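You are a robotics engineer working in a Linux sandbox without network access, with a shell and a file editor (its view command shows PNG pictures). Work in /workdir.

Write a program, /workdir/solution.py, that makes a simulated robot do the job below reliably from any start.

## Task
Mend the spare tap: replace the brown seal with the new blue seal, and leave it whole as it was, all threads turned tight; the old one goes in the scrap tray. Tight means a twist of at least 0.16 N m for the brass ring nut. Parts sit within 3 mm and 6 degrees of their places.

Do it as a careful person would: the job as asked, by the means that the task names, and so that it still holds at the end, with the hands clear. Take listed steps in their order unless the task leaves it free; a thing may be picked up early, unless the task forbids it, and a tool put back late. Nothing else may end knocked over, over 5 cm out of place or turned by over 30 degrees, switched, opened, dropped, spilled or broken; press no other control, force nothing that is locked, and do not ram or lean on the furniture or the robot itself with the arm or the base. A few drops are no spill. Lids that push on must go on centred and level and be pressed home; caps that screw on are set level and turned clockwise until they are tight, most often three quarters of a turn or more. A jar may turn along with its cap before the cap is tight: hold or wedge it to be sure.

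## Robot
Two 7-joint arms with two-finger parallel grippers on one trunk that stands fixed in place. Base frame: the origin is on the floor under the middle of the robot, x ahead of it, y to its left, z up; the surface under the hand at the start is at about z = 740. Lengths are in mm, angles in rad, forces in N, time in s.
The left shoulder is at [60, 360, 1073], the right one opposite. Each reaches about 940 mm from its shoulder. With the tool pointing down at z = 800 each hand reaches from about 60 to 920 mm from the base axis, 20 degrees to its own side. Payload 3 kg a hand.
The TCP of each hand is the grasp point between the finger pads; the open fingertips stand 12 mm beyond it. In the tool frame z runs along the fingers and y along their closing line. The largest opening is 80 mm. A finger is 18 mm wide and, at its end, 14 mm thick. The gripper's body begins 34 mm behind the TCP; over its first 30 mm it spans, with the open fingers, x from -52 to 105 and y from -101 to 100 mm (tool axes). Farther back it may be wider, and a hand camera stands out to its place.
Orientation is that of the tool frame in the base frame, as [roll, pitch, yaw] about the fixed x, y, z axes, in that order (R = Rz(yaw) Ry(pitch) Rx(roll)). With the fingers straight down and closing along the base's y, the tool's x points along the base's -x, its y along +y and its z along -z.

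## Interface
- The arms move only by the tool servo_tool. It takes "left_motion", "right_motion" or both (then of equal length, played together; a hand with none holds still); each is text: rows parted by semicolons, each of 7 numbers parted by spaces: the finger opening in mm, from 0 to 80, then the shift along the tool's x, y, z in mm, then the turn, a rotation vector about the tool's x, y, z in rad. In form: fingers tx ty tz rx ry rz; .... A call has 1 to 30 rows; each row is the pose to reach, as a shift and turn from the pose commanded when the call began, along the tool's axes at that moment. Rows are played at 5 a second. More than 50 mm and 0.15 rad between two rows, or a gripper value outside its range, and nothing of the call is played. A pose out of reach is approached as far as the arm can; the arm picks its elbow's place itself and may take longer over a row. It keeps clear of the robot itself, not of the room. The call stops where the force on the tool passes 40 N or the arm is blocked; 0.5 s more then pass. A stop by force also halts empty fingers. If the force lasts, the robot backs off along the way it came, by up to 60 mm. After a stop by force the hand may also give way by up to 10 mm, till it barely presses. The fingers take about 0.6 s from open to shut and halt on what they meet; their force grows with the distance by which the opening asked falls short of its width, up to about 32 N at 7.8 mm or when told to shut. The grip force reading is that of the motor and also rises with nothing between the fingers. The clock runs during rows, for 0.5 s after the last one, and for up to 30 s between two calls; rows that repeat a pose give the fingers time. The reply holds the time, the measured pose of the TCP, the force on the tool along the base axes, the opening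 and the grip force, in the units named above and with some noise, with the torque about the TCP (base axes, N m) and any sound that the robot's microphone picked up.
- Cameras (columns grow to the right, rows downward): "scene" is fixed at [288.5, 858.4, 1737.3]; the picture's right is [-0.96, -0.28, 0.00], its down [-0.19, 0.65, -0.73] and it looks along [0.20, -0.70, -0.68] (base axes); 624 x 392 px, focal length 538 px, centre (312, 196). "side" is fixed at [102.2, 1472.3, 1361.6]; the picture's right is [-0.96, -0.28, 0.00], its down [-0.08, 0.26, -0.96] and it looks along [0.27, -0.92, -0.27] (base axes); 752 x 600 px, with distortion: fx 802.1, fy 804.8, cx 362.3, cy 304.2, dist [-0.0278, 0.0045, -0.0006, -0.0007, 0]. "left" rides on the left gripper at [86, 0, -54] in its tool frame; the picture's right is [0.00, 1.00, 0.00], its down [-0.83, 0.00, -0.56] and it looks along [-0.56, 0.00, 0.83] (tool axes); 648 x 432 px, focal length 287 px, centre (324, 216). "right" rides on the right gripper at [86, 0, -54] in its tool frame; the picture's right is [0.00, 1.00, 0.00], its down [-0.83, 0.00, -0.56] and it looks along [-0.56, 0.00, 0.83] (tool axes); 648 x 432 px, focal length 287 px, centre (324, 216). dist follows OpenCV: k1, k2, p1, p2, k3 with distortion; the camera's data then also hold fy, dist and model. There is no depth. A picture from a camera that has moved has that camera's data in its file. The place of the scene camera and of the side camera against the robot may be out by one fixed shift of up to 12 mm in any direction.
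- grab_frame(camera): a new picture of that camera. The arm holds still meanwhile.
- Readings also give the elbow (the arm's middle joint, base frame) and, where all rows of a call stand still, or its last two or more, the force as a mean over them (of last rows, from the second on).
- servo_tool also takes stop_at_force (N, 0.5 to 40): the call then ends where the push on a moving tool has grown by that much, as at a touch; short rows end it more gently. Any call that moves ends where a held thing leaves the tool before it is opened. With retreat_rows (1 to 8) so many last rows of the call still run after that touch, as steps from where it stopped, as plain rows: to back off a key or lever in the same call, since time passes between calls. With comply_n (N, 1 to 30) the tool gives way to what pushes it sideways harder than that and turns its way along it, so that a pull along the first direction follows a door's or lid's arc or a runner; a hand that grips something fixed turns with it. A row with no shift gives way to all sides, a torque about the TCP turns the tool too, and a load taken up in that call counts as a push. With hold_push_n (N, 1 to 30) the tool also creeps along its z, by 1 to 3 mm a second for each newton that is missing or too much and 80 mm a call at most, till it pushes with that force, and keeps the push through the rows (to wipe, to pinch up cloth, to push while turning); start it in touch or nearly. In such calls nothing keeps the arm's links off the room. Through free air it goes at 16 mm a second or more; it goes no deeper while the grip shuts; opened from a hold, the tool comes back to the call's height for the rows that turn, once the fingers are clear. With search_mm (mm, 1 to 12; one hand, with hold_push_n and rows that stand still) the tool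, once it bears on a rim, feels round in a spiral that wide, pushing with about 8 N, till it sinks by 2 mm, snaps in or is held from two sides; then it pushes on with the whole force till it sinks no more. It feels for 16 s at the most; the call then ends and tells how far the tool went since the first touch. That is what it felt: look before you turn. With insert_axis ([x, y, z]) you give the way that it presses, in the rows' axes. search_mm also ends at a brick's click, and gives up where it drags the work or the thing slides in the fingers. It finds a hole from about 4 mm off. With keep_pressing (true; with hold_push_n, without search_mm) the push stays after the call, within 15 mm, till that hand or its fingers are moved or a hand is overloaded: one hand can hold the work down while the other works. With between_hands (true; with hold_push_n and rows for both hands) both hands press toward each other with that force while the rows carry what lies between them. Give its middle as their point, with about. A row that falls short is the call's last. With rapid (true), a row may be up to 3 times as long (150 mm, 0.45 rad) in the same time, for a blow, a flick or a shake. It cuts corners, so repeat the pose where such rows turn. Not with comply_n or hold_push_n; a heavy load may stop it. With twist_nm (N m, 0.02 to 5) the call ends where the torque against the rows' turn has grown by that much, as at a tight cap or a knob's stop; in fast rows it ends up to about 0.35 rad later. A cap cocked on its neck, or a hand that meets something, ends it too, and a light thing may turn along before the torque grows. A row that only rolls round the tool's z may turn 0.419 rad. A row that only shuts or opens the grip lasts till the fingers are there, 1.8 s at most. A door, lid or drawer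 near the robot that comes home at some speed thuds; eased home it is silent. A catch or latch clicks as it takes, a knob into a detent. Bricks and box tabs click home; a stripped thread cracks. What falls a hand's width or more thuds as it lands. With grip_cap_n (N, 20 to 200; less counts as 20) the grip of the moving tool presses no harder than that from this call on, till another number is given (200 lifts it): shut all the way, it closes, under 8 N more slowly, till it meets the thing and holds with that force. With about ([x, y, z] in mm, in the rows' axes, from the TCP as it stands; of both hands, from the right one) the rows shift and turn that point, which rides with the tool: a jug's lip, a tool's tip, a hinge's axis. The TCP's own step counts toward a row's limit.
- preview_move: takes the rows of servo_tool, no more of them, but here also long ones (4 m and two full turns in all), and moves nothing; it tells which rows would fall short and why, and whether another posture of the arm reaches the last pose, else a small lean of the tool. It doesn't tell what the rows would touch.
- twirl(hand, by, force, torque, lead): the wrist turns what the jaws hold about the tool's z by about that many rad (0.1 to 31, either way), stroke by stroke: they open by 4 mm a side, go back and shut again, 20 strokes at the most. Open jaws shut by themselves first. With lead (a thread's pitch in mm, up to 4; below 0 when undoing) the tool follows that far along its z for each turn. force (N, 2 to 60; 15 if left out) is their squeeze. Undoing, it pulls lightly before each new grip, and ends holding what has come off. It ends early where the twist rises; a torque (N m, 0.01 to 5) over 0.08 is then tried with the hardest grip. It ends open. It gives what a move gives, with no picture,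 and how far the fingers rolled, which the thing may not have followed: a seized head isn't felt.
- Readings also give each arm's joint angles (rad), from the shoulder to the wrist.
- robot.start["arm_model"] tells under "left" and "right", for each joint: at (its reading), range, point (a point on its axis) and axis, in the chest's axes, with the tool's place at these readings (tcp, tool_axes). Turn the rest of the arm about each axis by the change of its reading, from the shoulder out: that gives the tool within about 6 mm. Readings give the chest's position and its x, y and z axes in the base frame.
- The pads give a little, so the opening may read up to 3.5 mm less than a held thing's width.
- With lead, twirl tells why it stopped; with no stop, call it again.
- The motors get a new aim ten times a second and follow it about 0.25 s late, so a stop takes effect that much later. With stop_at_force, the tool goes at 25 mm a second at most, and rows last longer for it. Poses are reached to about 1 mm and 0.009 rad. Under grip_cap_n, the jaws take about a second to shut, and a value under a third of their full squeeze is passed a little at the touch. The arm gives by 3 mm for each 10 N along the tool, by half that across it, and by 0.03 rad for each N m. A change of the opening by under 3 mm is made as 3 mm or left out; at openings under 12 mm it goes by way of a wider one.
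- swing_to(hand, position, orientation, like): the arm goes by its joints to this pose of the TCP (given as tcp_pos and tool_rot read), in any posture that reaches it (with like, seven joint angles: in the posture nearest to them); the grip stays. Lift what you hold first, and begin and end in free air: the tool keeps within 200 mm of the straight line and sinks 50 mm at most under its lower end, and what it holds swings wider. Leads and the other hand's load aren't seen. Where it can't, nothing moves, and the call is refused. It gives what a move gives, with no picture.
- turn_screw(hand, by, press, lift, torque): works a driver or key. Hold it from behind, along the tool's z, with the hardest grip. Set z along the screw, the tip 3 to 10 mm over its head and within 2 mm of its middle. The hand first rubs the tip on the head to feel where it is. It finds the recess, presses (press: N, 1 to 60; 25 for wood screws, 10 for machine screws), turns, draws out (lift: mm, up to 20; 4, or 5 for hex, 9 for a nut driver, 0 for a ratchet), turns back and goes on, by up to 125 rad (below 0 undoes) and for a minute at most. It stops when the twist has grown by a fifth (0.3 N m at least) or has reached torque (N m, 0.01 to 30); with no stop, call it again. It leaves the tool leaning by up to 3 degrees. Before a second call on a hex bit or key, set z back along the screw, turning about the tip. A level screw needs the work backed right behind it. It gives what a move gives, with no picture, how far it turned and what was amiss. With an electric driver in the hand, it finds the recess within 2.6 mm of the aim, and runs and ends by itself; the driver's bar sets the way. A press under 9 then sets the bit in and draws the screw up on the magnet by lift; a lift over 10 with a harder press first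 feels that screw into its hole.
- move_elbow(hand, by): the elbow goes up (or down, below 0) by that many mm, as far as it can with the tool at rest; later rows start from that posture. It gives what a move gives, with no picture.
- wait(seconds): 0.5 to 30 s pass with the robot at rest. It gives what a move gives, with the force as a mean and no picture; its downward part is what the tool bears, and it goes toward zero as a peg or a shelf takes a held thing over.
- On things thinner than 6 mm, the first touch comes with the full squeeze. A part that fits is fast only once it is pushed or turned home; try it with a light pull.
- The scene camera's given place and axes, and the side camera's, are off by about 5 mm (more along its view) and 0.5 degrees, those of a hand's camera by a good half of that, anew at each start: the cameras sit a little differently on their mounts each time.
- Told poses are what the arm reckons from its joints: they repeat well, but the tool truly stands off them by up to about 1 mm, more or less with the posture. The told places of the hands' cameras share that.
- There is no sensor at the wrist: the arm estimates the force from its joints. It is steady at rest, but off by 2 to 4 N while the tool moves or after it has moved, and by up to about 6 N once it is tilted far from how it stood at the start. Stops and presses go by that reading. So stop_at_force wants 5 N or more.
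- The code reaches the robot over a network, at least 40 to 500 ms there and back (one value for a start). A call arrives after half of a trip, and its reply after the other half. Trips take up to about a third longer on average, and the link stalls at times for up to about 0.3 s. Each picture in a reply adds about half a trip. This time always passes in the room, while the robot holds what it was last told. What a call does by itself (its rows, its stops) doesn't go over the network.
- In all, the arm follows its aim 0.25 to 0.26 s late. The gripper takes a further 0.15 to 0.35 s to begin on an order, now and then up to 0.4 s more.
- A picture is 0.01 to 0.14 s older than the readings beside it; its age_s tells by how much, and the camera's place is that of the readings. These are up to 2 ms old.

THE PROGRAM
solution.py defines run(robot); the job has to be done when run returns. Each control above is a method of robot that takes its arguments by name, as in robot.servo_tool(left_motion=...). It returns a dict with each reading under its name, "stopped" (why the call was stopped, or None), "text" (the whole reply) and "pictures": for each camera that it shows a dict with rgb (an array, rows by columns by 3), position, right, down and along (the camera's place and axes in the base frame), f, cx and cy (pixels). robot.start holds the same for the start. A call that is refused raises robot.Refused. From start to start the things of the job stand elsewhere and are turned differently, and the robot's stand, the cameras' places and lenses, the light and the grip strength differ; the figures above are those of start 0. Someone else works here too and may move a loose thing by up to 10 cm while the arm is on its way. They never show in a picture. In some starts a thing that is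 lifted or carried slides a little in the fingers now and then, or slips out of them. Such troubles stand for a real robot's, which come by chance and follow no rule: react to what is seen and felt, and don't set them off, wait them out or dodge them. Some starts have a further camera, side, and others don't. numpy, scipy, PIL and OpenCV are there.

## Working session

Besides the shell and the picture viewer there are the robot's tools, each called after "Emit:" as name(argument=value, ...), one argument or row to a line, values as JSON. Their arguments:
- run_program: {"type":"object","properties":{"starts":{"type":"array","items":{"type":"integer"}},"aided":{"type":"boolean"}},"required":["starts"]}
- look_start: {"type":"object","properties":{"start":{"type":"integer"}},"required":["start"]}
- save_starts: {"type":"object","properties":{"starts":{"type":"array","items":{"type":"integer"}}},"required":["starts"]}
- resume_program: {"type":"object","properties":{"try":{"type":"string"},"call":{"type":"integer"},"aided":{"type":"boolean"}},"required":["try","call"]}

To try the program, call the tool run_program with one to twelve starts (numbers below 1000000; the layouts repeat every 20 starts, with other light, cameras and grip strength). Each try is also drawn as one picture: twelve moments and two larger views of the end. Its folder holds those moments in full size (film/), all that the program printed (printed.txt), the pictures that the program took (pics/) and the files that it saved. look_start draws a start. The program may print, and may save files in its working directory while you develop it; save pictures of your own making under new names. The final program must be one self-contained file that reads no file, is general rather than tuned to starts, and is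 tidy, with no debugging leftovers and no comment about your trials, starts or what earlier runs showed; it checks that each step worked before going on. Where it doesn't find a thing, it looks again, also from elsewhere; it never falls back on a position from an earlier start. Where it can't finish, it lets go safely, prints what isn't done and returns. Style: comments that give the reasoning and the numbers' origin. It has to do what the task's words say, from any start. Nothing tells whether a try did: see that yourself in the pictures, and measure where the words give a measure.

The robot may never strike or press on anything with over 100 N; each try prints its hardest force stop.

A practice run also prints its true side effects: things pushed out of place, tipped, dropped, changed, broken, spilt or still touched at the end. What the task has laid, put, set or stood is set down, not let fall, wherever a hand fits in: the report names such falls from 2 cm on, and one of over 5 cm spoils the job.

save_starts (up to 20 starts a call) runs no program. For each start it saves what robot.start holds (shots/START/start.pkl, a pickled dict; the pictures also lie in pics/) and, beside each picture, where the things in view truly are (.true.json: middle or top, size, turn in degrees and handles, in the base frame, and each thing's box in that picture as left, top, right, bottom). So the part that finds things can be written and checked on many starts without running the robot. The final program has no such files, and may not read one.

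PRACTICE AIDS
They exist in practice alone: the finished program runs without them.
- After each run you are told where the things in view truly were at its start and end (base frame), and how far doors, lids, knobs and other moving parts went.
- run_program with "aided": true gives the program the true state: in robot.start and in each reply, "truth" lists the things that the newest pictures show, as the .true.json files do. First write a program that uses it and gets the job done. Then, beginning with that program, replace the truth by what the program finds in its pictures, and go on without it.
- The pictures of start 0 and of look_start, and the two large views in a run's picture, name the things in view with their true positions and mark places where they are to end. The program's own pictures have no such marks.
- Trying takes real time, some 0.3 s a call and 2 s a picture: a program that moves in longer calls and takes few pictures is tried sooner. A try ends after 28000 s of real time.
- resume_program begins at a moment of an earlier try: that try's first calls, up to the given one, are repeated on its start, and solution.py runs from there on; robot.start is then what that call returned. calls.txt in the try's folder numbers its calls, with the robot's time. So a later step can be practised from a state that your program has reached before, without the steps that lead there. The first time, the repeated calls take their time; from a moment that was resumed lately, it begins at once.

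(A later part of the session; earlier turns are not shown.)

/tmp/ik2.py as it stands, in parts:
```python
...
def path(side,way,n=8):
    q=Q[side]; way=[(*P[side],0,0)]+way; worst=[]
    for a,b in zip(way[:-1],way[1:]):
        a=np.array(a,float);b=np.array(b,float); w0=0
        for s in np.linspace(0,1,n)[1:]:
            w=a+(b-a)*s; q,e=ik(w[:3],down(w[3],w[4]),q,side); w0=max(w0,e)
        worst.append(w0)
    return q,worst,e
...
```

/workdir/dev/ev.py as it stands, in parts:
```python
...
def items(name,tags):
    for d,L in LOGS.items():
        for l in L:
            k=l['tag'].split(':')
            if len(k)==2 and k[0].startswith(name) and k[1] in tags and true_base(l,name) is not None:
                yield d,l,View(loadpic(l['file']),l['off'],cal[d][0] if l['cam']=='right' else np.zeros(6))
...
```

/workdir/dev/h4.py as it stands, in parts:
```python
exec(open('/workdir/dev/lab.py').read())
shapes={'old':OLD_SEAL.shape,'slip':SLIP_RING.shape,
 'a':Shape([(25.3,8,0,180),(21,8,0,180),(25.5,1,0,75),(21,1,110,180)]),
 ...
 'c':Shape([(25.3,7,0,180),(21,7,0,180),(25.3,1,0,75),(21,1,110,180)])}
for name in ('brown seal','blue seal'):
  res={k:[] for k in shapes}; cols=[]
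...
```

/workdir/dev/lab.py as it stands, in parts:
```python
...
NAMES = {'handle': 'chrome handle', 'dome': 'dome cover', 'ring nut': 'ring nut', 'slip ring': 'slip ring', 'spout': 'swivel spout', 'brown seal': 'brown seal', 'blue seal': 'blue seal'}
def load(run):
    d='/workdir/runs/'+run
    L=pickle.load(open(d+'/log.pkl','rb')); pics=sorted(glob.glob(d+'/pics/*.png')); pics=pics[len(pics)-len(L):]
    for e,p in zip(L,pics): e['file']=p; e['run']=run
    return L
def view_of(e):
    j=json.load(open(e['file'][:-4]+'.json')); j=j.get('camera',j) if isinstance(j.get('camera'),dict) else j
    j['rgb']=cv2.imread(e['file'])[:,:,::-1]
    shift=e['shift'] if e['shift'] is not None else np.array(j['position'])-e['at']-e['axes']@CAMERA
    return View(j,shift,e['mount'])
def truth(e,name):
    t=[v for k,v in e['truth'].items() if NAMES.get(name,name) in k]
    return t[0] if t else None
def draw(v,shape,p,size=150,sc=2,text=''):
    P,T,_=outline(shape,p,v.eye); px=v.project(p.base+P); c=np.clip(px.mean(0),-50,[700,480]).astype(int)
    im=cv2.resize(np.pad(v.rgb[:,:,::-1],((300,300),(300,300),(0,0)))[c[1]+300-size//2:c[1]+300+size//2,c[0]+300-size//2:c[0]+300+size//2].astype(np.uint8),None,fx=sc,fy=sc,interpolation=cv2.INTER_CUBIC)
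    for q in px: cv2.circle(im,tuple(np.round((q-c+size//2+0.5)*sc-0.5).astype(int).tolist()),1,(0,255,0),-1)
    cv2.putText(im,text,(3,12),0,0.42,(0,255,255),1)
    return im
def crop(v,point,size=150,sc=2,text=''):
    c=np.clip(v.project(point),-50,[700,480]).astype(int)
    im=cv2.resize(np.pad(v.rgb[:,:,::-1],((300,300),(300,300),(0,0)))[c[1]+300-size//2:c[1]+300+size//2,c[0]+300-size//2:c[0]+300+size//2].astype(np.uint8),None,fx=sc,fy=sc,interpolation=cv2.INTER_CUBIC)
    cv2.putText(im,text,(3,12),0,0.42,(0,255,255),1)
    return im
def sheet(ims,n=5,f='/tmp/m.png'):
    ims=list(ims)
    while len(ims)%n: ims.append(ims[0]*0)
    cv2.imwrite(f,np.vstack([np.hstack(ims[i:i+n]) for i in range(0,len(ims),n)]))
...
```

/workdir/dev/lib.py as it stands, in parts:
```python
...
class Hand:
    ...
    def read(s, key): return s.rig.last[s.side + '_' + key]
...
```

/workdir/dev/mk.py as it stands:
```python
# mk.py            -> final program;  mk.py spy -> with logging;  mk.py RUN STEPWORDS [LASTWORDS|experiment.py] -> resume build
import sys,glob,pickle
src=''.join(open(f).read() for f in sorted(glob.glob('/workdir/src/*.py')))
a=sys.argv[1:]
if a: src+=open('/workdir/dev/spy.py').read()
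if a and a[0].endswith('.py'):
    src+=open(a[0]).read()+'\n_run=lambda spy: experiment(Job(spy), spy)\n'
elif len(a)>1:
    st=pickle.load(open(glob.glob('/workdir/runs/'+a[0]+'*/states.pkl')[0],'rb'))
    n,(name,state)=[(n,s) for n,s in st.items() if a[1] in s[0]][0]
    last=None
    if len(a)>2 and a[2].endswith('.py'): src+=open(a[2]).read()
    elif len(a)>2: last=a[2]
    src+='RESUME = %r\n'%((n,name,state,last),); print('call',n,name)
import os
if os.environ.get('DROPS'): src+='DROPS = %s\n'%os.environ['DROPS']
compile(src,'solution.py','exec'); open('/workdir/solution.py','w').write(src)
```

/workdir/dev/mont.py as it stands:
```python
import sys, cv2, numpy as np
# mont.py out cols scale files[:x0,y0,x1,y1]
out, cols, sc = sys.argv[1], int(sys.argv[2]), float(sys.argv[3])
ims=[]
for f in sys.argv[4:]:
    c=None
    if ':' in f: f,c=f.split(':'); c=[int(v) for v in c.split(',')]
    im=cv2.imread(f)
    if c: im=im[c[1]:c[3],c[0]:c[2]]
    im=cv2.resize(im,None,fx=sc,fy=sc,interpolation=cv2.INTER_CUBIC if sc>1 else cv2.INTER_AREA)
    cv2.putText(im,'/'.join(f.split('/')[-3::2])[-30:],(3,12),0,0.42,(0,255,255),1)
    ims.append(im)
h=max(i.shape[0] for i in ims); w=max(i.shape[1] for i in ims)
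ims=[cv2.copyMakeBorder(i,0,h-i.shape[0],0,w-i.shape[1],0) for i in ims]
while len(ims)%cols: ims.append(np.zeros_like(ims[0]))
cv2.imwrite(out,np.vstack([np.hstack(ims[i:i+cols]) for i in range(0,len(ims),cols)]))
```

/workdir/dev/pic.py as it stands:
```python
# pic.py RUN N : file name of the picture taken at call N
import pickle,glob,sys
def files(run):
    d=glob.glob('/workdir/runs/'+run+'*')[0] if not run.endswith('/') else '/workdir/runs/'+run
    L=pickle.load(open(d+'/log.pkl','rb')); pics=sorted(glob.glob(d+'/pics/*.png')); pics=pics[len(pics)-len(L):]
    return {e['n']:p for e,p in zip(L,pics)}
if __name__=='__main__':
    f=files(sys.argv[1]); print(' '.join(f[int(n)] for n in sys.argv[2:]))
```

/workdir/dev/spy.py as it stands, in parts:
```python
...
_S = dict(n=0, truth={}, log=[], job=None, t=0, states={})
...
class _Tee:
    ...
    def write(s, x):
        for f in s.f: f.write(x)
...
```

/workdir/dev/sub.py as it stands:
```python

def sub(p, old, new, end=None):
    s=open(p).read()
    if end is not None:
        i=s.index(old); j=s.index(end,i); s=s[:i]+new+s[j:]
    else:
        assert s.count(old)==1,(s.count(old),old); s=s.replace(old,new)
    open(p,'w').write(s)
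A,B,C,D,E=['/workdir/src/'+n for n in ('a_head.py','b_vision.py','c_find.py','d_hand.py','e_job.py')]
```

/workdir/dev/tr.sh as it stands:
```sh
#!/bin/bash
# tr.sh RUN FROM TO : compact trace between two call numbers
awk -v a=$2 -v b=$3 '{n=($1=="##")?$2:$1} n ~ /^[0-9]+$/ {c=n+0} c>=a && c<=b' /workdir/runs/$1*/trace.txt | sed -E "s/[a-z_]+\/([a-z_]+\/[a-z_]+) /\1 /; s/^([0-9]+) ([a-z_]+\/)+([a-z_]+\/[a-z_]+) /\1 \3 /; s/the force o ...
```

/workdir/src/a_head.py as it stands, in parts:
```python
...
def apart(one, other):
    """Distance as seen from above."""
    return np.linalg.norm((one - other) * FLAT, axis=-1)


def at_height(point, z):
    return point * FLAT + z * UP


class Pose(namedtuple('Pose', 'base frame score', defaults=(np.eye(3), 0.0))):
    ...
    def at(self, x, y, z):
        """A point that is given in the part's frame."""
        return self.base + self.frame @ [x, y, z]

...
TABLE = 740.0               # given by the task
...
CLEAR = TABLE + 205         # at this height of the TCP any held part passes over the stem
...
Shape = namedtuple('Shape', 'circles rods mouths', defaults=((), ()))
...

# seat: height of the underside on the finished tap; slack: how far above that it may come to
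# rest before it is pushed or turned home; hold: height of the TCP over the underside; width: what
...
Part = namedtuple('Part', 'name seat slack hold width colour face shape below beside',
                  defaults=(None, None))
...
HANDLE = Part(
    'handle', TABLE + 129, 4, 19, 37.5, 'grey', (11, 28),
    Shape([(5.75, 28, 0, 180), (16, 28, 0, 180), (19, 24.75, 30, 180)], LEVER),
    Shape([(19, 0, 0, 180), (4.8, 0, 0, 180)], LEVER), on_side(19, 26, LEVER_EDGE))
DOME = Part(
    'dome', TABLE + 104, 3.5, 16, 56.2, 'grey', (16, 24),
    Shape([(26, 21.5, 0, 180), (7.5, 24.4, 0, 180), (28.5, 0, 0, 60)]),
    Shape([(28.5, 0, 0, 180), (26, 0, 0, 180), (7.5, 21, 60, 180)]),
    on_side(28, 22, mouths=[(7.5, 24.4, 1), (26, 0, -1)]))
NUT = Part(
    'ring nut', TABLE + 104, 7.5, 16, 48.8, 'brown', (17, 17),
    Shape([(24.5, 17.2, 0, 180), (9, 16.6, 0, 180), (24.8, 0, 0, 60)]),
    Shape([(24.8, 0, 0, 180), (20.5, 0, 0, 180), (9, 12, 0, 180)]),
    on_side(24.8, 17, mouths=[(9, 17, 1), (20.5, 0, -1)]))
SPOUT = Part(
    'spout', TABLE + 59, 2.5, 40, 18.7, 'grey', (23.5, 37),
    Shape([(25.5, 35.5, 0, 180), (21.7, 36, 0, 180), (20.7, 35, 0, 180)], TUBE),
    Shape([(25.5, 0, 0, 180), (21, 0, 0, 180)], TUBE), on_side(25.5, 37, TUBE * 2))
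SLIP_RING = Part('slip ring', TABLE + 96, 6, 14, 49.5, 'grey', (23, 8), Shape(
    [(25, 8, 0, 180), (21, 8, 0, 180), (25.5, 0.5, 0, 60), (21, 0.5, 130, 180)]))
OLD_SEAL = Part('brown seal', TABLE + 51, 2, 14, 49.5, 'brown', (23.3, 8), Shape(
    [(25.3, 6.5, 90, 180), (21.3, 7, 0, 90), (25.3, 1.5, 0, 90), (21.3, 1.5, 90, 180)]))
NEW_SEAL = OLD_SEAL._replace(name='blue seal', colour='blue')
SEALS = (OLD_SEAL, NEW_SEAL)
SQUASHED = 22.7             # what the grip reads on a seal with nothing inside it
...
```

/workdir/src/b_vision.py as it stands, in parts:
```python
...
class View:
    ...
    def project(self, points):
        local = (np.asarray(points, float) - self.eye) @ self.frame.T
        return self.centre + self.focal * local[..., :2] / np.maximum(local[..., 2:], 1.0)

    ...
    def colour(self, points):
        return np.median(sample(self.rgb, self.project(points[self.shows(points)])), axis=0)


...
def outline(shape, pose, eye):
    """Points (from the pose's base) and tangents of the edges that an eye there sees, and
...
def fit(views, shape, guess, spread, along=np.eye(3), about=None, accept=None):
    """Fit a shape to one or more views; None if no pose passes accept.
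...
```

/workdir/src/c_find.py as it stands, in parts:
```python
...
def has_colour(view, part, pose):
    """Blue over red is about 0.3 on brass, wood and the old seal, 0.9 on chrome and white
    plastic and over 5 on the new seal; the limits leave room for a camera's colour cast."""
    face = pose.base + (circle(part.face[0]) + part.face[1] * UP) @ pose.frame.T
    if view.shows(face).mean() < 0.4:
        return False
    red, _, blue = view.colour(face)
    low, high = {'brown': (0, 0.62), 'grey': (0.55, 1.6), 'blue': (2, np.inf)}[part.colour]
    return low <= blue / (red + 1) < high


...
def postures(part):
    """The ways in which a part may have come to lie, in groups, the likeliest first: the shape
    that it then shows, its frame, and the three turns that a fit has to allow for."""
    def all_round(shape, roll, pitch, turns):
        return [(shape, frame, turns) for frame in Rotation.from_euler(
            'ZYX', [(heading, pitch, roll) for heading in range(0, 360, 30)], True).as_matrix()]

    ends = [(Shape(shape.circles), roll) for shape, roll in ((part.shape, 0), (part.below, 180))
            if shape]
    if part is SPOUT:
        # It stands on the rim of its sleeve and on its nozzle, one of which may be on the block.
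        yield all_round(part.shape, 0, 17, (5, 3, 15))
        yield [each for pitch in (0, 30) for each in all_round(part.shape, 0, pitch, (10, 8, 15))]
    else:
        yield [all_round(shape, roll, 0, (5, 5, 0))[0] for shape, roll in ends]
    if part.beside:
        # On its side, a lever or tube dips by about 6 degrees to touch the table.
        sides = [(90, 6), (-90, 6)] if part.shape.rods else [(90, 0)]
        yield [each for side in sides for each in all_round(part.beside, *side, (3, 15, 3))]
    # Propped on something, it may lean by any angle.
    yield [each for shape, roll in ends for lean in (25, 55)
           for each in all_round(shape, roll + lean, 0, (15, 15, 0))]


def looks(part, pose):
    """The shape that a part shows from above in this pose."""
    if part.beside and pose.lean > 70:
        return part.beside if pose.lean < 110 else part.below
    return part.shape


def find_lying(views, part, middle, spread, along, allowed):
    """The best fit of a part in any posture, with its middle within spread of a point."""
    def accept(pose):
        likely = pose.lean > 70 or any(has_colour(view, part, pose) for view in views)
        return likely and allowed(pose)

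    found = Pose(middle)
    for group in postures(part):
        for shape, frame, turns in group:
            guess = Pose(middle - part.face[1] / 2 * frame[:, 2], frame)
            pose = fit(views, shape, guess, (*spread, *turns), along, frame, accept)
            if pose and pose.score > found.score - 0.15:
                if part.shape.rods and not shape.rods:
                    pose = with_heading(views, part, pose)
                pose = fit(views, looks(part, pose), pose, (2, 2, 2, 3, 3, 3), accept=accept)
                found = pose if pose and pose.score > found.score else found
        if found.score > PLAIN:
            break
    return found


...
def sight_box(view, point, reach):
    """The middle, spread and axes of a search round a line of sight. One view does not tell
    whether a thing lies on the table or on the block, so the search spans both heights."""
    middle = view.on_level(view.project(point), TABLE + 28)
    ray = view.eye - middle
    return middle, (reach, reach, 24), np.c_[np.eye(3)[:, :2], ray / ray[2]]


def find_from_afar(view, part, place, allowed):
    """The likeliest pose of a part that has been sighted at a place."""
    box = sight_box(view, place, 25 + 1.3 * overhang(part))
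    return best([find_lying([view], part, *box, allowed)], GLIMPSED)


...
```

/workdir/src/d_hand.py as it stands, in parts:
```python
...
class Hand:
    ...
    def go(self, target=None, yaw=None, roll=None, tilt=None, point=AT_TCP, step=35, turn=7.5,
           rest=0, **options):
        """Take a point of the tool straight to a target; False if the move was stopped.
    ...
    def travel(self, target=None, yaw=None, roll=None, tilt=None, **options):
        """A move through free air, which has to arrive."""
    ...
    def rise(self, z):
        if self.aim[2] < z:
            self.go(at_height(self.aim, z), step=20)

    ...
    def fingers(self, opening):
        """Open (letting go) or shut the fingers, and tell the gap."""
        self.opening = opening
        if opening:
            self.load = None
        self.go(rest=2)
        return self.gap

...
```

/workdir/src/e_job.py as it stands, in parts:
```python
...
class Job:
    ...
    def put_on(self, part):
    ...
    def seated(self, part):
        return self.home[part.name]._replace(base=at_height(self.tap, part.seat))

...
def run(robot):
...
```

View /tmp/m.png

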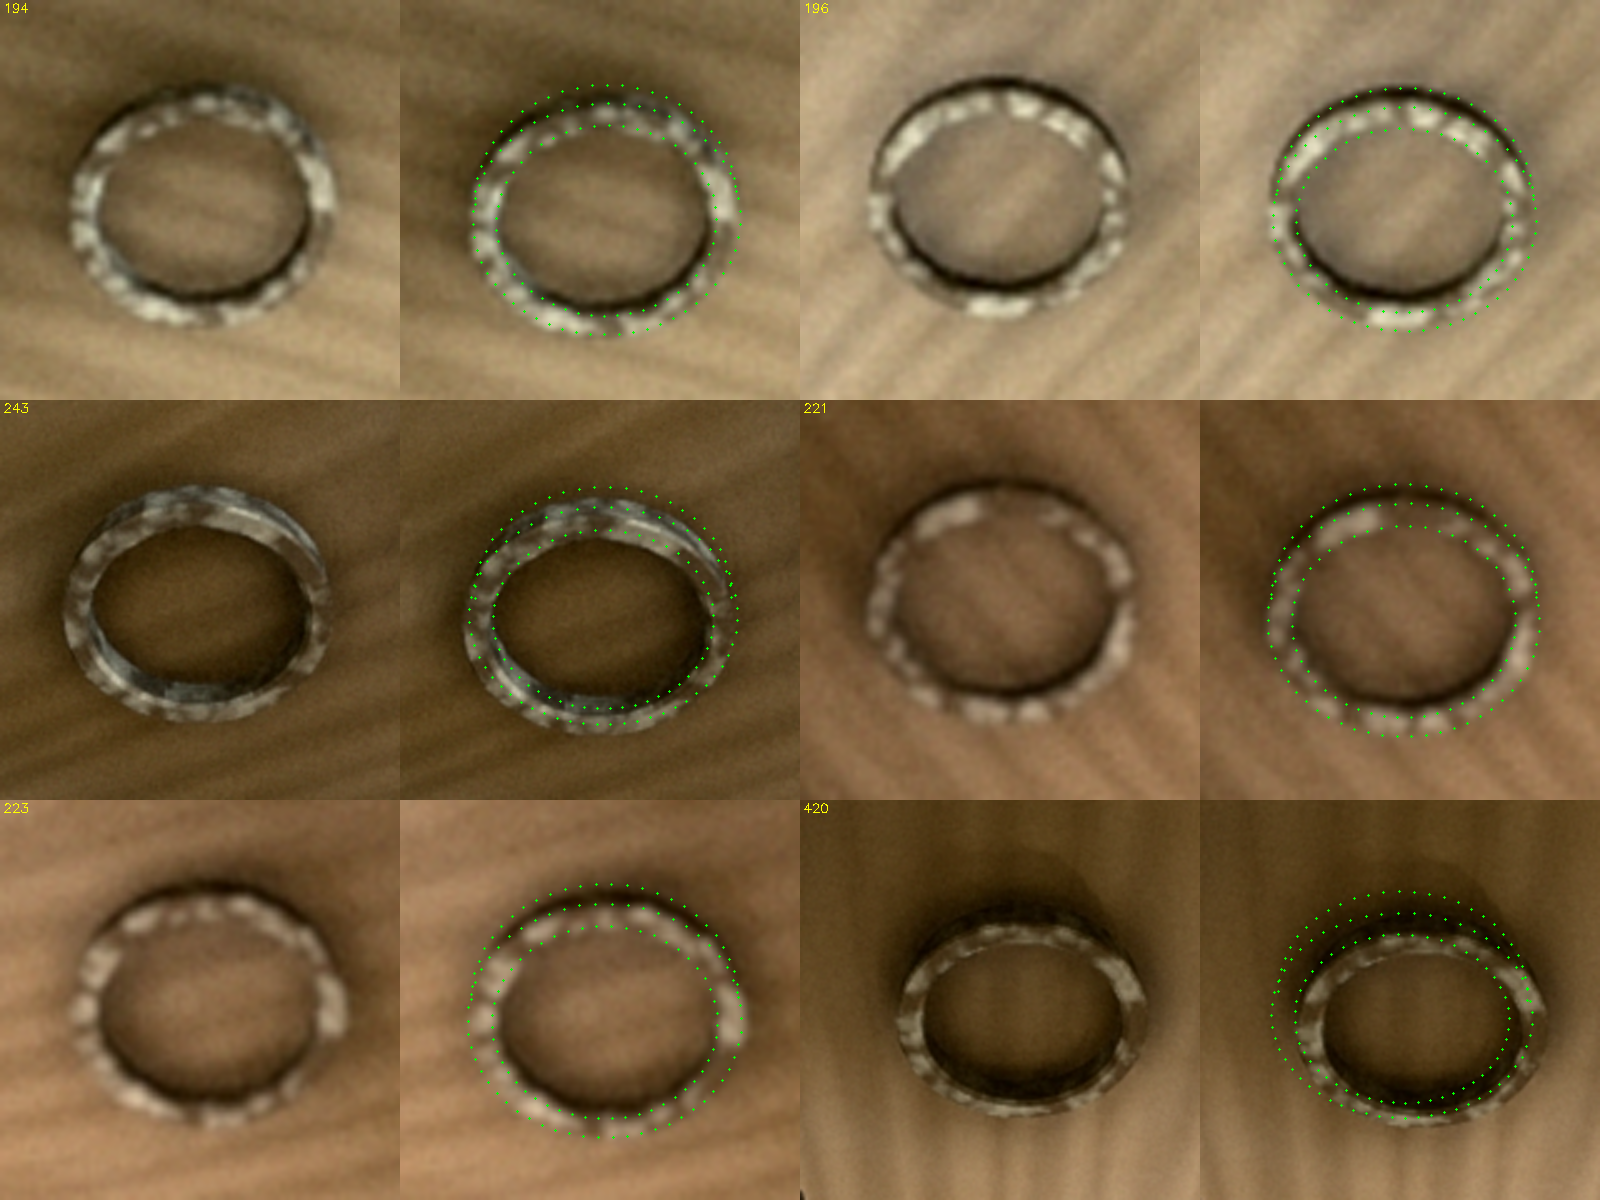

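```bash
cd /workdir && python - <<'EOF'
s=open('dev/h4.py').read()
i=s.index("shapes={"); j=s.index("for name in")
s=s[:i]+'''shapes={'d':Shape([(25.3,8,0,130),(21,8,50,180),(25.3,1.5,0,70),(21,1.5,110,180)]),
 'e':Shape([(25.3,8,0,110),(21,8,70,180),(25.3,2,0,70),(21,2,110,180)]),
 'f':Shape([(25.3,7.5,0,110),(21,7.5,70,180),(25.3,1,0,80),(21,1,100,180)]),
 'g':Shape([(25.3,8,0,100),(21,8,80,180),(25.3,2.5,0,60),(21,2.5,120,180)]),
 'h':Shape([(25,8,0,180),(21,8,70,180),(25.3,2,0,70),(21,2,110,180)]),
 'i':Shape([(25,8,0,110),(21,8,0,180),(25.3,2,0,70),(21,2,110,180)])}
'''+s[j:]
open('dev/h4.py','w').write(s)
EOF
python dev/h4.py
```

```text
brown seal 42 b/r [0.06, 0.34, 0.64, 0.75, 0.78]
  d mean [-1.17, 0.73, 0.55, 0.0] sd [1.05, 1.87, 0.1, 0.0] min 0.37 left [0.46, 0.66, 0.45, 0.7, 0.65, 0.79, 0.71, 0.73, 0.72, 0.69]
  e mean [-1.14, 0.29, 0.57, 0.0] sd [0.82, 1.82, 0.11, 0.0] min 0.34 left [0.51, 0.66, 0.42, 0.71, 0.66, 0.78, 0.72, 0.74, 0.74, 0.71]
  f mean [-0.74, 0.18, 0.59, 0.0] sd [1.08, 1.34, 0.11, 0.0] min 0.35 left [0.46, 0.67, 0.44, 0.71, 0.66, 0.79, 0.72, 0.74, 0.72, 0.68]
  g mean [-1.09, -0.23, 0.62, 0.0] sd [0.98, 1.05, 0.12, 0.0] min 0.4 left [0.51, 0.69, 0.41, 0.77, 0.68, 0.78, 0.74, 0.75, 0.75, 0.73]
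  h mean [-2.89, 0.72, 0.48, 0.0] sd [1.65, 2.55, 0.08, 0.0] min 0.33 left [0.4, 0.64, 0.41, 0.68, 0.7, 0.8, 0.66, 0.71, 0.7, 0.65]
  i mean [-1.96, 0.25, 0.52, 0.0] sd [1.58, 1.94, 0.07, 0.0] min 0.42 left [0.48, 0.67, 0.44, 0.69, 0.67, 0.8, 0.69, 0.73, 0.71, 0.68]
blue seal 69 b/r [2.03, 2.8, 3.89, 6.33, 9.4]
  d mean [-0.42, -0.2, 0.84, 0.0] sd [0.58, 0.59, 0.03, 0.0] min 0.78 left []
  e mean [-0.61, -0.18, 0.84, 0.0] sd [0.57, 0.56, 0.04, 0.0] min 0.78 left []
  f mean [-0.0, -0.15, 0.83, 0.0] sd [1.36, 0.59, 0.03, 0.0] min 0.77 left []
  g mean [-0.75, -0.18, 0.83, 0.0] sd [0.74, 0.54, 0.05, 0.0] min 0.71 left []
  h mean [-0.54, -0.16, 0.83, 0.0] sd [0.56, 0.64, 0.03, 0.0] min 0.77 left []
  i mean [-0.55, -0.12, 0.83, 0.0] sd [0.57, 0.63, 0.04, 0.0] min 0.77 left []
```

```bash
cd /workdir && dev/tr.sh 066_start37 214 230 110 | grep PIC; python - <<'EOF'
import subprocess,pickle
L=pickle.load(open('runs/066_start37/log.pkl','rb'))
ns=[str(e['n']) for e in L if 214<e['n']<=229][-4:]
subprocess.run('python dev/mont.py /tmp/m.png 2 1 $(python dev/pic.py 066_start37 %s)'%' '.join(ns),shell=True)
EOF
```

```text
217 look_round/view PIC right
219 look_round/view PIC right
223 overview/view PIC right
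225 look_down/view PIC right
227 look_round/view PIC right
229 look_round/view PIC right
```

View /tmp/m.png

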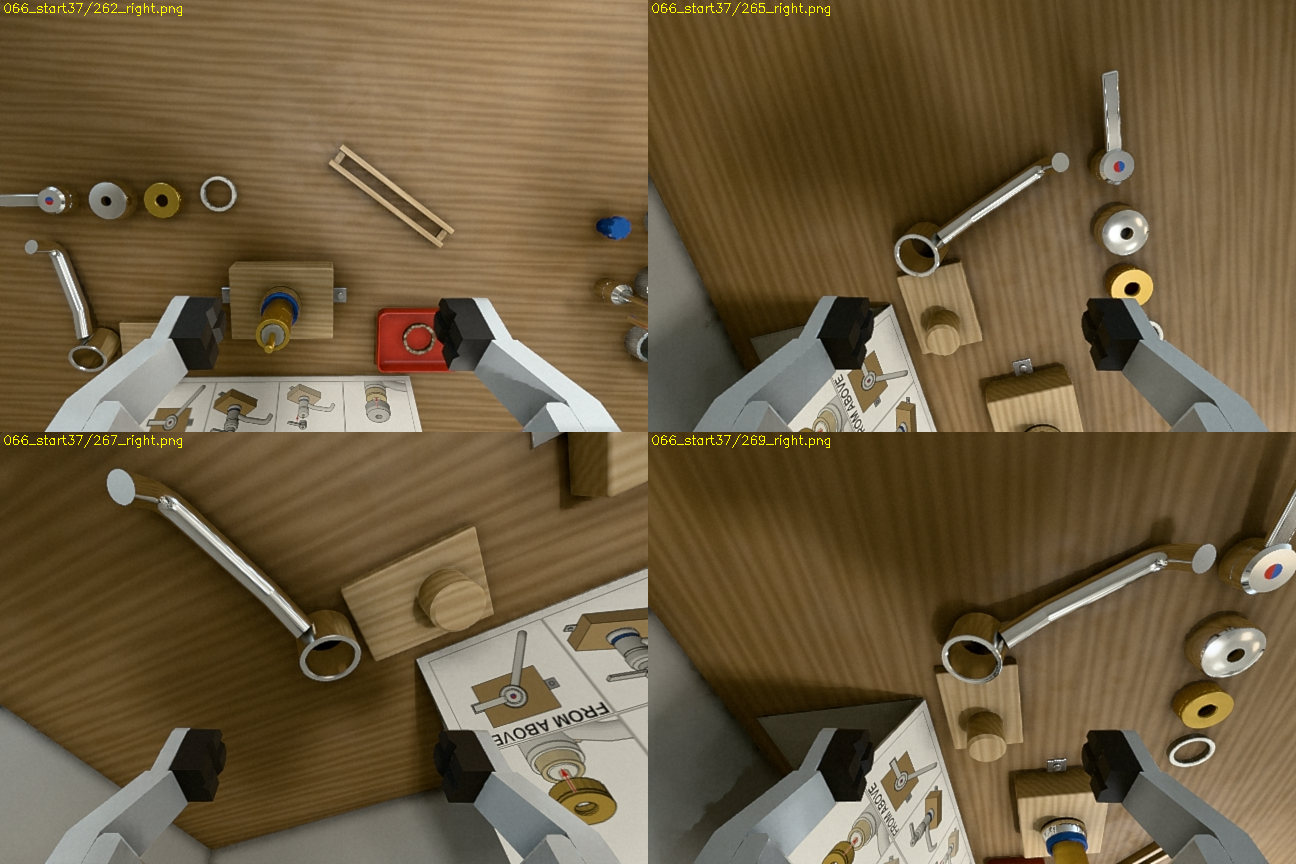

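```bash
cd /workdir && cat > /tmp/ed.py <<'EOF'
exec(open('dev/sub.py').read())
# colours as ranges
sub(A,'''# seat: height of the underside''','''# Blue over red is about 0.3 on brass and wood, 0.9 on chrome and white plastic and 2 to 9 on the
# new seal; the old one is brown with pale scale. The limits leave room for a colour cast.
BRASS, GREY, BLUE, MOTTLED = (0, 0.62), (0.55, 1.6), (1.6, np.inf), (0, 1.2)

# seat: height of the underside''')
s=open(A).read().replace("'grey'","GREY").replace("48.8, 'brown'","48.8, BRASS"); open(A,'w').write(s)
sub(A,"OLD_SEAL = Part(","""NEW_SEAL = Part('blue seal', TABLE + 51, 2, 14, 49.5, BLUE, (23.3, 8), SLIP_RING.shape)
# The old seal's top hardly stands out from the wood, so it is known by its dark flanks.
OLD_SEAL = NEW_SEAL._replace(name='brown seal', colour=MOTTLED, shape=Shape(
    [(25.3, 8, 0, 100), (21, 8, 80, 180), (25.3, 2.5, 0, 60), (21, 2.5, 120, 180)]))
""","SEALS = (")
sub(C,'''    """Blue over red is about 0.3 on brass, wood and the old seal, 0.9 on chrome and white
    plastic and over 5 on the new seal; the limits leave room for a camera's colour cast."""
''','')
sub(C,'''    low, high = {'brown': (0, 0.62), 'grey': (0.55, 1.6), 'blue': (2, np.inf)}[part.colour]
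    return low <= blue / (red + 1) < high
''','''    return part.colour[0] <= blue / (red + 1) < part.colour[1]
''')
EOF
python /tmp/ed.py; cat > dev/h6.py <<'EOF'
exec(open('/workdir/dev/lab.py').read())
import os
# all logged bench sightings: look_down + two look_round views with the true part near
cases=[]
for d in sorted(glob.glob('/workdir/runs/06[4-9]*')+glob.glob('/workdir/runs/0[7-9]*')):
    run=os.path.basename(d)
    if not os.path.exists(d+'/log.pkl'): continue
    L=load(run); tr=open(d+'/trace.txt').read().split('\n'); seen=[]
    for a,b,c in zip(L,L[1:],L[2:]):
        if 'look_on_bench' in a['tag'] and 'look_down' in a['tag'] and 'look_round' in b['tag'] and 'look_on_bench' in b['tag']:
            step=[l for l in tr if l.startswith('##') and int(l.split()[1])<a['n']]
            if not step: continue
            name=[n for n in NAMES if n in step[-1]][0]; t=truth(a,name)
            if not t: continue
            key=(name,tuple(t['centre']))
            px=view_of(b).project(np.array(t['centre'],float))
            if key in seen or not (150<px[0]<500 and 60<px[1]<370): continue
            seen.append(key); cases.append((run,a,b,c,name,t))
            if name!='blue seal': print(run,a['n'],name,np.round(np.array(t['centre'])-a['tap']),t['tilt'],t['yaw'])
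pickle.dump(cases,open('/tmp/bench.pkl','wb'))
EOF
python dev/h6.py
```

```text
064_start2 48 handle [-111. -122.  758.] 0 -46.0
064_start4 50 handle [   4. -156.  758.] 0 -25.0
064_start4 73 dome [-110.  -88.  752.] 0 -153.0
064_start4 141 ring nut [-156. -261.  748.] 0 -46.0
064_start4 166 slip ring [ -79. -307.  744.] 0 -132.0
064_start4 191 spout [-156. -253.  766.] 85 86.0
064_start5 48 handle [ -28. -224.  758.] 0 -87.0
064_start5 71 dome [-175. -317.  752.] 0 -113.0
064_start5 132 ring nut [ -76. -213.  748.] 180 -47.0
064_start5 162 slip ring [ -57. -116.  744.] 0 -137.0
064_start5 194 spout [-128. -120.  766.] 27 139.0
065_start2 50 handle [-325. -483.  755.] 90 -73.0
065_start2 71 handle [-324. -242.  755.] 90 1.0
065_start2 90 handle [-319. -235.  758.] 0 32.0
065_start2 111 handle [-320. -265.  758.] 0 93.0
065_start2 151 dome [-26. -51. 787.] 0 -96.0
065_start3 50 handle [-117. -155.  755.] 90 -110.0
065_start3 71 handle [-334. -251.  755.] 90 38.0
065_start3 90 handle [-337. -241.  758.] 0 83.0
065_start3 111 handle [-319. -264.  758.] 0 129.0
065_start3 132 handle [-198. -267.  753.] 175 38.0
065_start3 153 handle [-324. -262.  753.] 175 38.0
065_start3 181 handle [-335. -244.  755.] 90 32.0
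065_start3 201 handle [-345. -234.  758.] 0 97.0
065_start3 223 handle [-319. -263.  758.] 0 128.0
065_start3 260 dome [-152. -246.  752.] 0 -145.0
065_start3 346 slip ring [-150.  -97.  744.] 0 -135.0
065_start3 552 spout [-67.  43. 838.] 3 147.0
065_start4 142 spout [ -67. -247.  765.] 17 -167.0
065_start4 163 spout [-313. -283.  765.] 17 -70.0
065_start4 252 spout [-242. -186.  758.] 90 156.0
065_start5 46 handle [-110. -273.  758.] 0 -90.0
065_start5 70 handle [ -97. -379.  758.] 0 -34.0
065_start5 91 handle [-318. -264.  758.] 0 110.0
065_start5 209 ring nut [-105. -142.  748.] 0 -45.0
065_start5 284 slip ring [-321. -259.  744.] 0 -156.0
065_start5 408 spout [-99. -93. 758.] 90 180.0
065_start5 443 spout [-99. -94. 758.] 90 180.0
065_start5 460 spout [-99. -96. 758.] 90 180.0
065_start5 476 spout [-100.  -98.  758.] 90 -180.0
065_start5 494 spout [-97. -99. 758.] 90 179.0
066_start32 192 brown seal [-250.   68.  744.] 0 -99.0
066_start32 224 brown seal [-159.   95.  744.] 0 -94.0
066_start34 269 dome [-127. -245.  752.] 0 -146.0
066_start34 299 handle [-234. -366.  758.] 0 -105.0
066_start35 47 handle [-124. -324.  758.] 0 -94.0
066_start35 219 brown seal [-251.  124.  744.] 0 33.0
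066_start35 251 brown seal [-307.  177.  744.] 0 33.0
066_start35 284 brown seal [-249.  129.  744.] 0 -17.0
066_start35 323 brown seal [-252.  130.  744.] 0 0.0
066_start35 361 brown seal [-246.  129.  744.] 0 3.0
066_start35 399 brown seal [-247.  130.  744.] 0 -11.0
066_start37 225 spout [  -1. -311.  760.] 166 -161.0
```

```bash
cd /workdir && cat > /tmp/ed.py <<'EOF'
exec(open('dev/sub.py').read())
sub(C,'''    if part is SPOUT:
        # It stands on the rim''','''    if part is SPOUT:
        # Either way up, it rests on its sleeve and on the end of its tube; one may lie higher.
        yield all_round(part.shape, 0, 17, (8, 8, 15)) + all_round(part.below, 180, -14, (8, 8, 15))
        yield [each for pitch in (0, 30) for each in all_round(part.shape, 0, pitch, (10, 8, 15))]
''','    else:\n        yield [all_round')
sub(C,'''                pose = fit(views, looks(part, pose), pose, (2, 2, 2, 3, 3, 3), accept=accept)
''','''                pose = fit(views, looks(part, pose), pose, (2, 2, 2, 3, 3, 3), accept=accept)
                if pose and part.shape.rods:
                    # Any ring would pass for the round end, so the lever or tube has to show too.
                    rods = fit(views, Shape([], looks(part, pose).rods[-1:]), pose, (1, 1, 1, 0, 0, 0))
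                    pose = pose._replace(score=min(pose.score, rods.score + 0.2))
''')
EOF
python /tmp/ed.py; cat > dev/h7.py <<'EOF'
exec(open('/workdir/dev/lab.py').read())
P={p.name:p for p in (HANDLE,DOME,NUT,SLIP_RING,SPOUT,OLD_SEAL,NEW_SEAL)}
cases=[c for c in pickle.load(open('/tmp/bench.pkl','rb')) if c[4] in sys.argv[1].split(',')]
if len(sys.argv)>2: cases=[c for c in cases if str(c[1]['n']) in sys.argv[2].split(',')]
ims=[]
def rep(p,part,t,views):
    if not p: return 'None'
    c=p.at(*{'handle': [37.2, 0, 18.3], 'spout': [78, 0, 41.5]}.get(part.name, [0, 0, part.face[1] / 2]))
    r=' rods %.2f'%fit(views,Shape([],looks(part,p).rods[-1:]),p,(1,1,1,0,0,0)).score if part.shape.rods else ''
    return 'err %s lean %.0f head %.0f s %.2f'%(c-t['centre'],p.lean,p.heading,p.score)+r
for run,a,b,c,name,t in cases:
    part=P[name]; t0=time.time(); v=view_of(a); views=[view_of(b),view_of(c)]
    def allowed(pose):
        points=pose.base+outline(looks(part,pose),pose,v.eye)[0]
        return min(pose.base[2],*points[:,2])>TABLE-8
    place=at_height(np.array(t['centre'],float),TABLE+15)+[6,-5,0]
    rough=find_from_afar(v,part,place,allowed); fine=None
    if rough: fine=find_lying(views,part,*sight_box(v,rough.at(0,0,part.face[1]/2),10),allowed)
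    print(run,a['n'],name,t['tilt'],t['yaw'],'|',rep(rough,part,t,[v]),'|',rep(fine,part,t,views),'%.0fs'%(time.time()-t0),flush=True)
    for w,p in ((v,rough),(views[0],fine),(views[1],fine)):
        ims.append(draw(w,looks(part,p),p,280,1,'%s %d'%(run,a['n'])) if p else crop(w,place,280,1,'none'))
sheet(ims,6,'/tmp/m_%s.png'%sys.argv[1][:3])
EOF
(OMP_NUM_THREADS=1 python dev/h7.py "brown seal" > /tmp/o1.txt; OMP_NUM_THREADS=1 python dev/h7.py handle 132,181,71,299 > /tmp/o3.txt) & OMP_NUM_THREADS=1 python dev/h7.py spout 191,194,142,252,408,225 > /tmp/o2.txt; wait; cat /tmp/o1.txt /tmp/o2.txt /tmp/o3.txt
```

```text
Still running in the background as job /tmp/bash_jobs.1000/52e66fabe5d3 (pid 10268).
```

```bash
cat /tmp/bash_jobs.1000/52e66fabe5d3/stdout /tmp/bash_jobs.1000/52e66fabe5d3/stderr; cd /workdir; cat > dev/x6.py <<'EOF'
def experiment(job, spy):
    hand=job.right; old=hand.call
    def call(tool, **kw):
        r=old(tool, **kw)
        if hand.at[2]<950 and apart(hand.at,job.tap)<20:
            spy.grab_frame(camera='right'); t=_S['truth']
            print(_S['n'], np.round(hand.at[2]), {k:(v['yaw'],v['tilt'],v['centre'][2]) for k,v in t.items() if 'handle' in k or 'cartr' in k})
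        return r
    hand.call=call
    job.put_on(HANDLE)
    pose=job.seated(HANDLE)
    for yaw in (90,):
        hand.travel(at_height(job.tap,HANDLE.seat+19), 84); hand.fingers(0); hand.go(yaw=90); hand.fingers(58); hand.rise(CLEAR)
EOF
python dev/mk.py 066_start35 "put on the handle" dev/x6.py
```

```text
066_start32 192 brown seal 0 -99.0 | err [ 1. -0.  0.] lean 2 head 0 s 0.72 | err [0.2 0.2 1.2] lean 2 head -0 s 0.60 0s
066_start32 224 brown seal 0 -94.0 | err [1.4 1.  0.2] lean 1 head -0 s 0.60 | err [ 1.2  0.2 -1.8] lean 1 head 0 s 0.73 0s
066_start35 219 brown seal 0 33.0 | err [-0.  -0.1 -1.6] lean 2 head -0 s 0.66 | err [-0.3 -0.6 -1.1] lean 2 head -180 s 0.70 17s
066_start35 251 brown seal 0 33.0 | err [-0.7  0.4 -1.4] lean 2 head 0 s 0.63 | err [ 0.6 -0.4 -0.5] lean 2 head 0 s 0.59 0s
066_start35 284 brown seal 0 -17.0 | err [-1.1  0.7  0.3] lean 2 head 0 s 0.73 | err [-0.5  0.  -0.8] lean 3 head -180 s 0.58 18s
066_start35 323 brown seal 0 0.0 | err [-0.6  0.4  0.8] lean 2 head 0 s 0.67 | err [-0.5  0.4 -1.6] lean 1 head -0 s 0.60 1s
066_start35 361 brown seal 0 3.0 | err [-1.2  0.1 -0.8] lean 2 head 0 s 0.64 | err [-0.6 -0.3 -1.3] lean 2 head -0 s 0.56 0s
066_start35 399 brown seal 0 -11.0 | err [-0.9  0.2 -0. ] lean 2 head 0 s 0.71 | err [-0.9 -0.2 -1.2] lean 1 head -0 s 0.59 0s
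064_start4 191 spout 85 86.0 | err [  3.8  -3.6 -16.8] lean 89 head 87 s 0.60 rods 0.63 | err [  5.2  -6.  -14.5] lean 89 head 85 s 0.55 rods 0.68 226s
064_start5 194 spout 27 139.0 | err [ 0.6 -3.1 -6.5] lean 20 head 138 s 0.73 rods 0.59 | err [-3.3 13.1  4.1] lean 90 head 114 s 0.30 rods 0.64 128s
065_start4 142 spout 17 -167.0 | err [ -6.    4.4 -15.2] lean 168 head -168 s 0.80 rods 0.74 | err [ 1.2 -0.1 -2.2] lean 19 head -166 s 0.80 rods 0.60 43s
065_start4 252 spout 90 156.0 | err [-1.  -1.  -8.5] lean 90 head 157 s 0.72 rods 0.80 | err [ 0.1  1.3 -1.9] lean 88 head 156 s 0.63 rods 0.70 132s
065_start5 408 spout 90 180.0 | err [-0.8  2.9 -8.6] lean 88 head 179 s 0.59 rods 0.70 | err [-0.5 -2.   4.1] lean 90 head -179 s 0.56 rods 0.58 135s
066_start37 225 spout 166 -161.0 | err [ 0.6 -1.9  1. ] lean 165 head -160 s 0.88 rods 0.70 | err [-0.   0.1 -0.3] lean 166 head -162 s 0.86 rods 0.80 43s
065_start2 71 handle 90 1.0 | err [2.  0.3 9.6] lean 90 head 1 s 0.61 rods 0.87 | err [2.2 0.9 0.1] lean 89 head 2 s 0.61 rods 0.95 53s
065_start3 71 handle 90 38.0 | err [-3.8 -6.1 20.6] lean 90 head 38 s 0.59 rods 0.91 | err [-0.6  0.7 -2.3] lean 90 head 38 s 0.59 rods 0.82 40s
065_start3 132 handle 175 38.0 | err [-0.2  0.4  4.2] lean 179 head 37 s 0.72 rods 0.93 | err [1.3 0.6 0.9] lean 173 head 38 s 0.65 rods 0.92 2s
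065_start3 181 handle 90 32.0 | err [-5.3 -4.2  6.1] lean 90 head 32 s 0.61 rods 0.92 | err [-0.2  0.8 -1.2] lean 90 head 33 s 0.58 rods 0.81 53s
066_start34 299 handle 0 -105.0 | err [0.7 0.4 0.7] lean 2 head -105 s 0.65 rods 0.94 | err [-0.1  0.1  0.6] lean 1 head -105 s 0.63 rods 0.85 1s
call 605 put on the handle
```

View /tmp/m_spo.png

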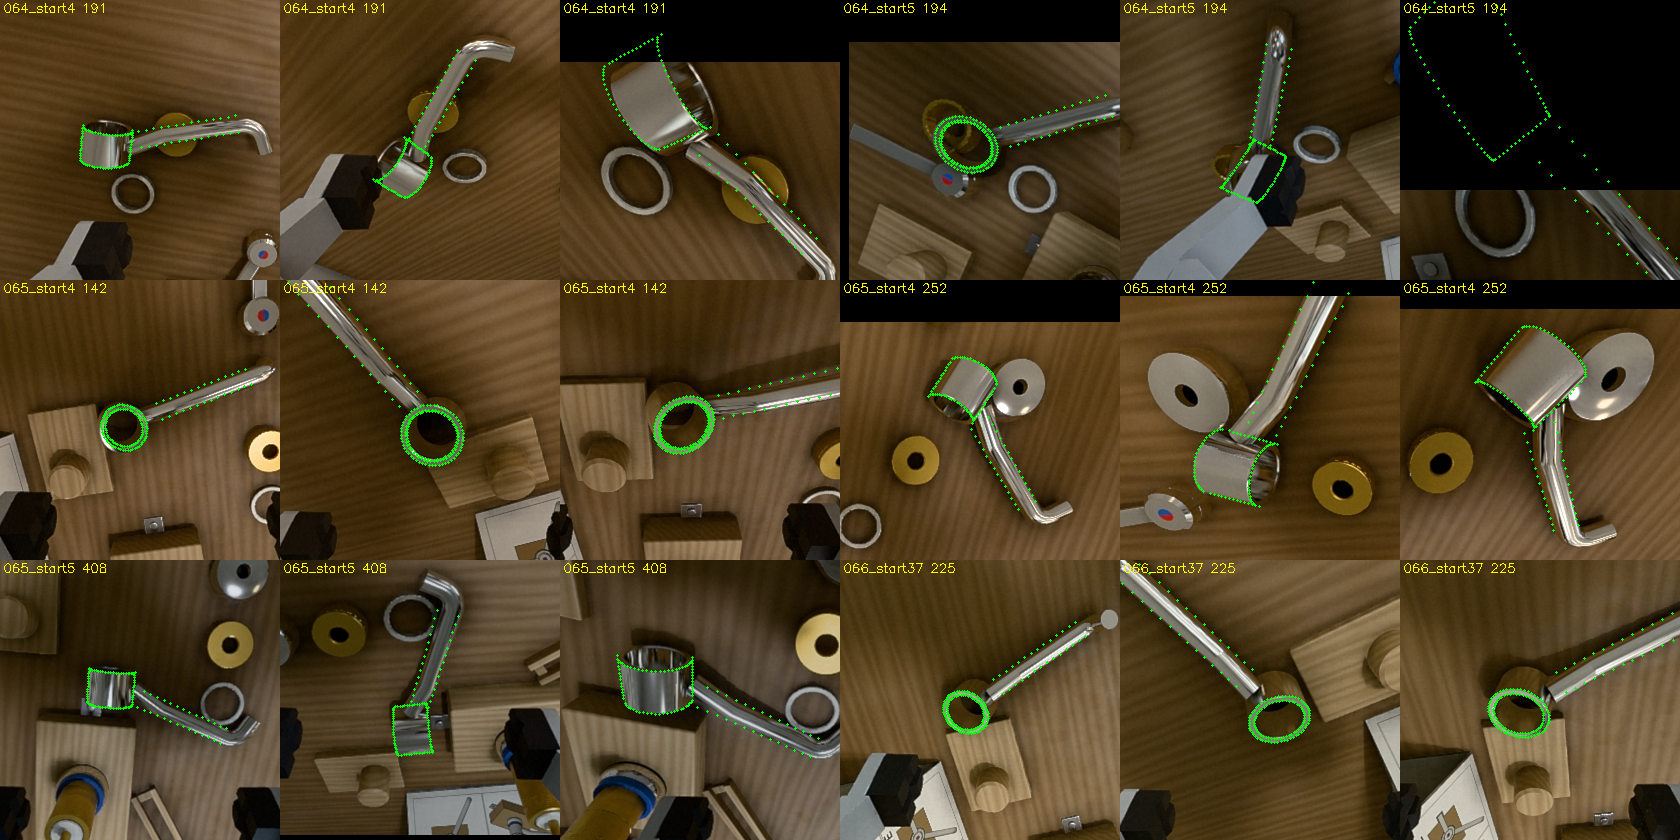

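Emit:
resume_program(
  try="066_start35",
  call=605,
  aided=true,
)

```text
start 35: the program ran to its end; ended at 1781 s after 33 calls; force stops 1, the hardest at 40 N; side effects: none; picture: runs/067_start35/film.png
truly, at the start (base frame, mm): foot gasket middle [685.0, -100.0, 777.0], turned -90.0 degrees; foot flange middle [685.0, -100.0, 785.0], turned -90.0 degrees; blue seal middle [483.0, -70.0, 756.0], turned -110.0 degrees; swivel spout middle [621.0, -55.0, 839.0], turned 145.0 degrees; slip ring middle [685.0, -100.0, 840.0], turned -90.0 degrees; dome cover middle [685.0, -100.0, 856.0], turned -90.0 degrees; chrome handle middle [685.0, -137.0, 887.0], turned -90.0 degrees; brown seal middle [685.0, -100.0, 795.0], turned -90.0 degrees; scrap top [755.0, 110.0, 744.0], turned -90.0 degrees; swan neck spout middle [675.0, 379.0, 810.0], turned -90.0 degrees; blue knob middle [575.0, 390.0, 753.0], turned -90.0 degrees; clear housing middle [565.0, 480.0, 804.0], turned -90.0 degrees; clear housing middle [665.0, 480.0, 804.0], turned -90.0 degrees; scrap tray middle [755.0, 110.0, 751.0], turned -90.0 degrees; clear housing middle [765.0, 480.0, 804.0], turned -90.0 degrees; ring rest middle [507.0, -4.0, 746.0], turned -110.0 degrees
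truly, at the end (base frame, mm): foot gasket middle [685.0, -100.0, 777.0], turned -90.0 degrees; foot flange middle [685.0, -100.0, 785.0], turned -90.0 degrees; blue seal middle [684.0, -100.0, 795.0], turned 149.0 degrees; swivel spout middle [621.0, -55.0, 839.0], turned 145.0 degrees; slip ring middle [685.0, -100.0, 839.0], turned 32.0 degrees; dome cover middle [685.0, -100.0, 856.0], turned 61.0 degrees; chrome handle middle [690.0, -137.0, 887.0], turned -82.0 degrees; brown seal middle [751.0, 105.0, 748.0], turned -11.0 degrees; scrap top [755.0, 110.0, 744.0], turned -90.0 degrees; leaflet middle [929.0, -100.0, 873.0], turned -90.0 degrees; ring rest middle [506.0, -5.0, 746.0], turned -110.0 degrees; clear housing middle [565.0, 480.0, 804.0], turned -90.0 degrees; scrap tray middle [755.0, 110.0, 751.0], turned -90.0 degrees; clear housing middle [665.0, 480.0, 804.0], turned -90.0 degrees; blue knob middle [575.0, 390.0, 753.0], turned -90.0 degrees; swan neck spout middle [675.0, 379.0, 810.0], turned -90.0 degrees
614 945.0 {'chrome handle': (-90.0, 0, 945.0)}
617 910.0 {'chrome handle': (-90.0, 0, 908.0)}
619 908.0 {'chrome handle': (-90.0, 0, 906.0)}
621 890.0 {'chrome handle': (-95.0, 0, 888.0)}
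623 889.0 {'chrome handle': (-95.0, 0, 888.0)}
625 889.0 {'chrome handle': (-88.0, 0, 887.0)}
627 945.0 {'chrome handle': (-88.0, 0, 887.0)}
630 888.0 {'chrome handle': (-88.0, 0, 887.0)}
632 888.0 {'chrome handle': (-88.0, 0, 887.0)}
634 888.0 {'chrome handle': (-82.0, 0, 887.0)}
636 888.0 {'chrome handle': (-82.0, 0, 887.0)}
638 945.0 {'chrome handle': (-82.0, 0, 887.0)}
t=1780 calls=638
```

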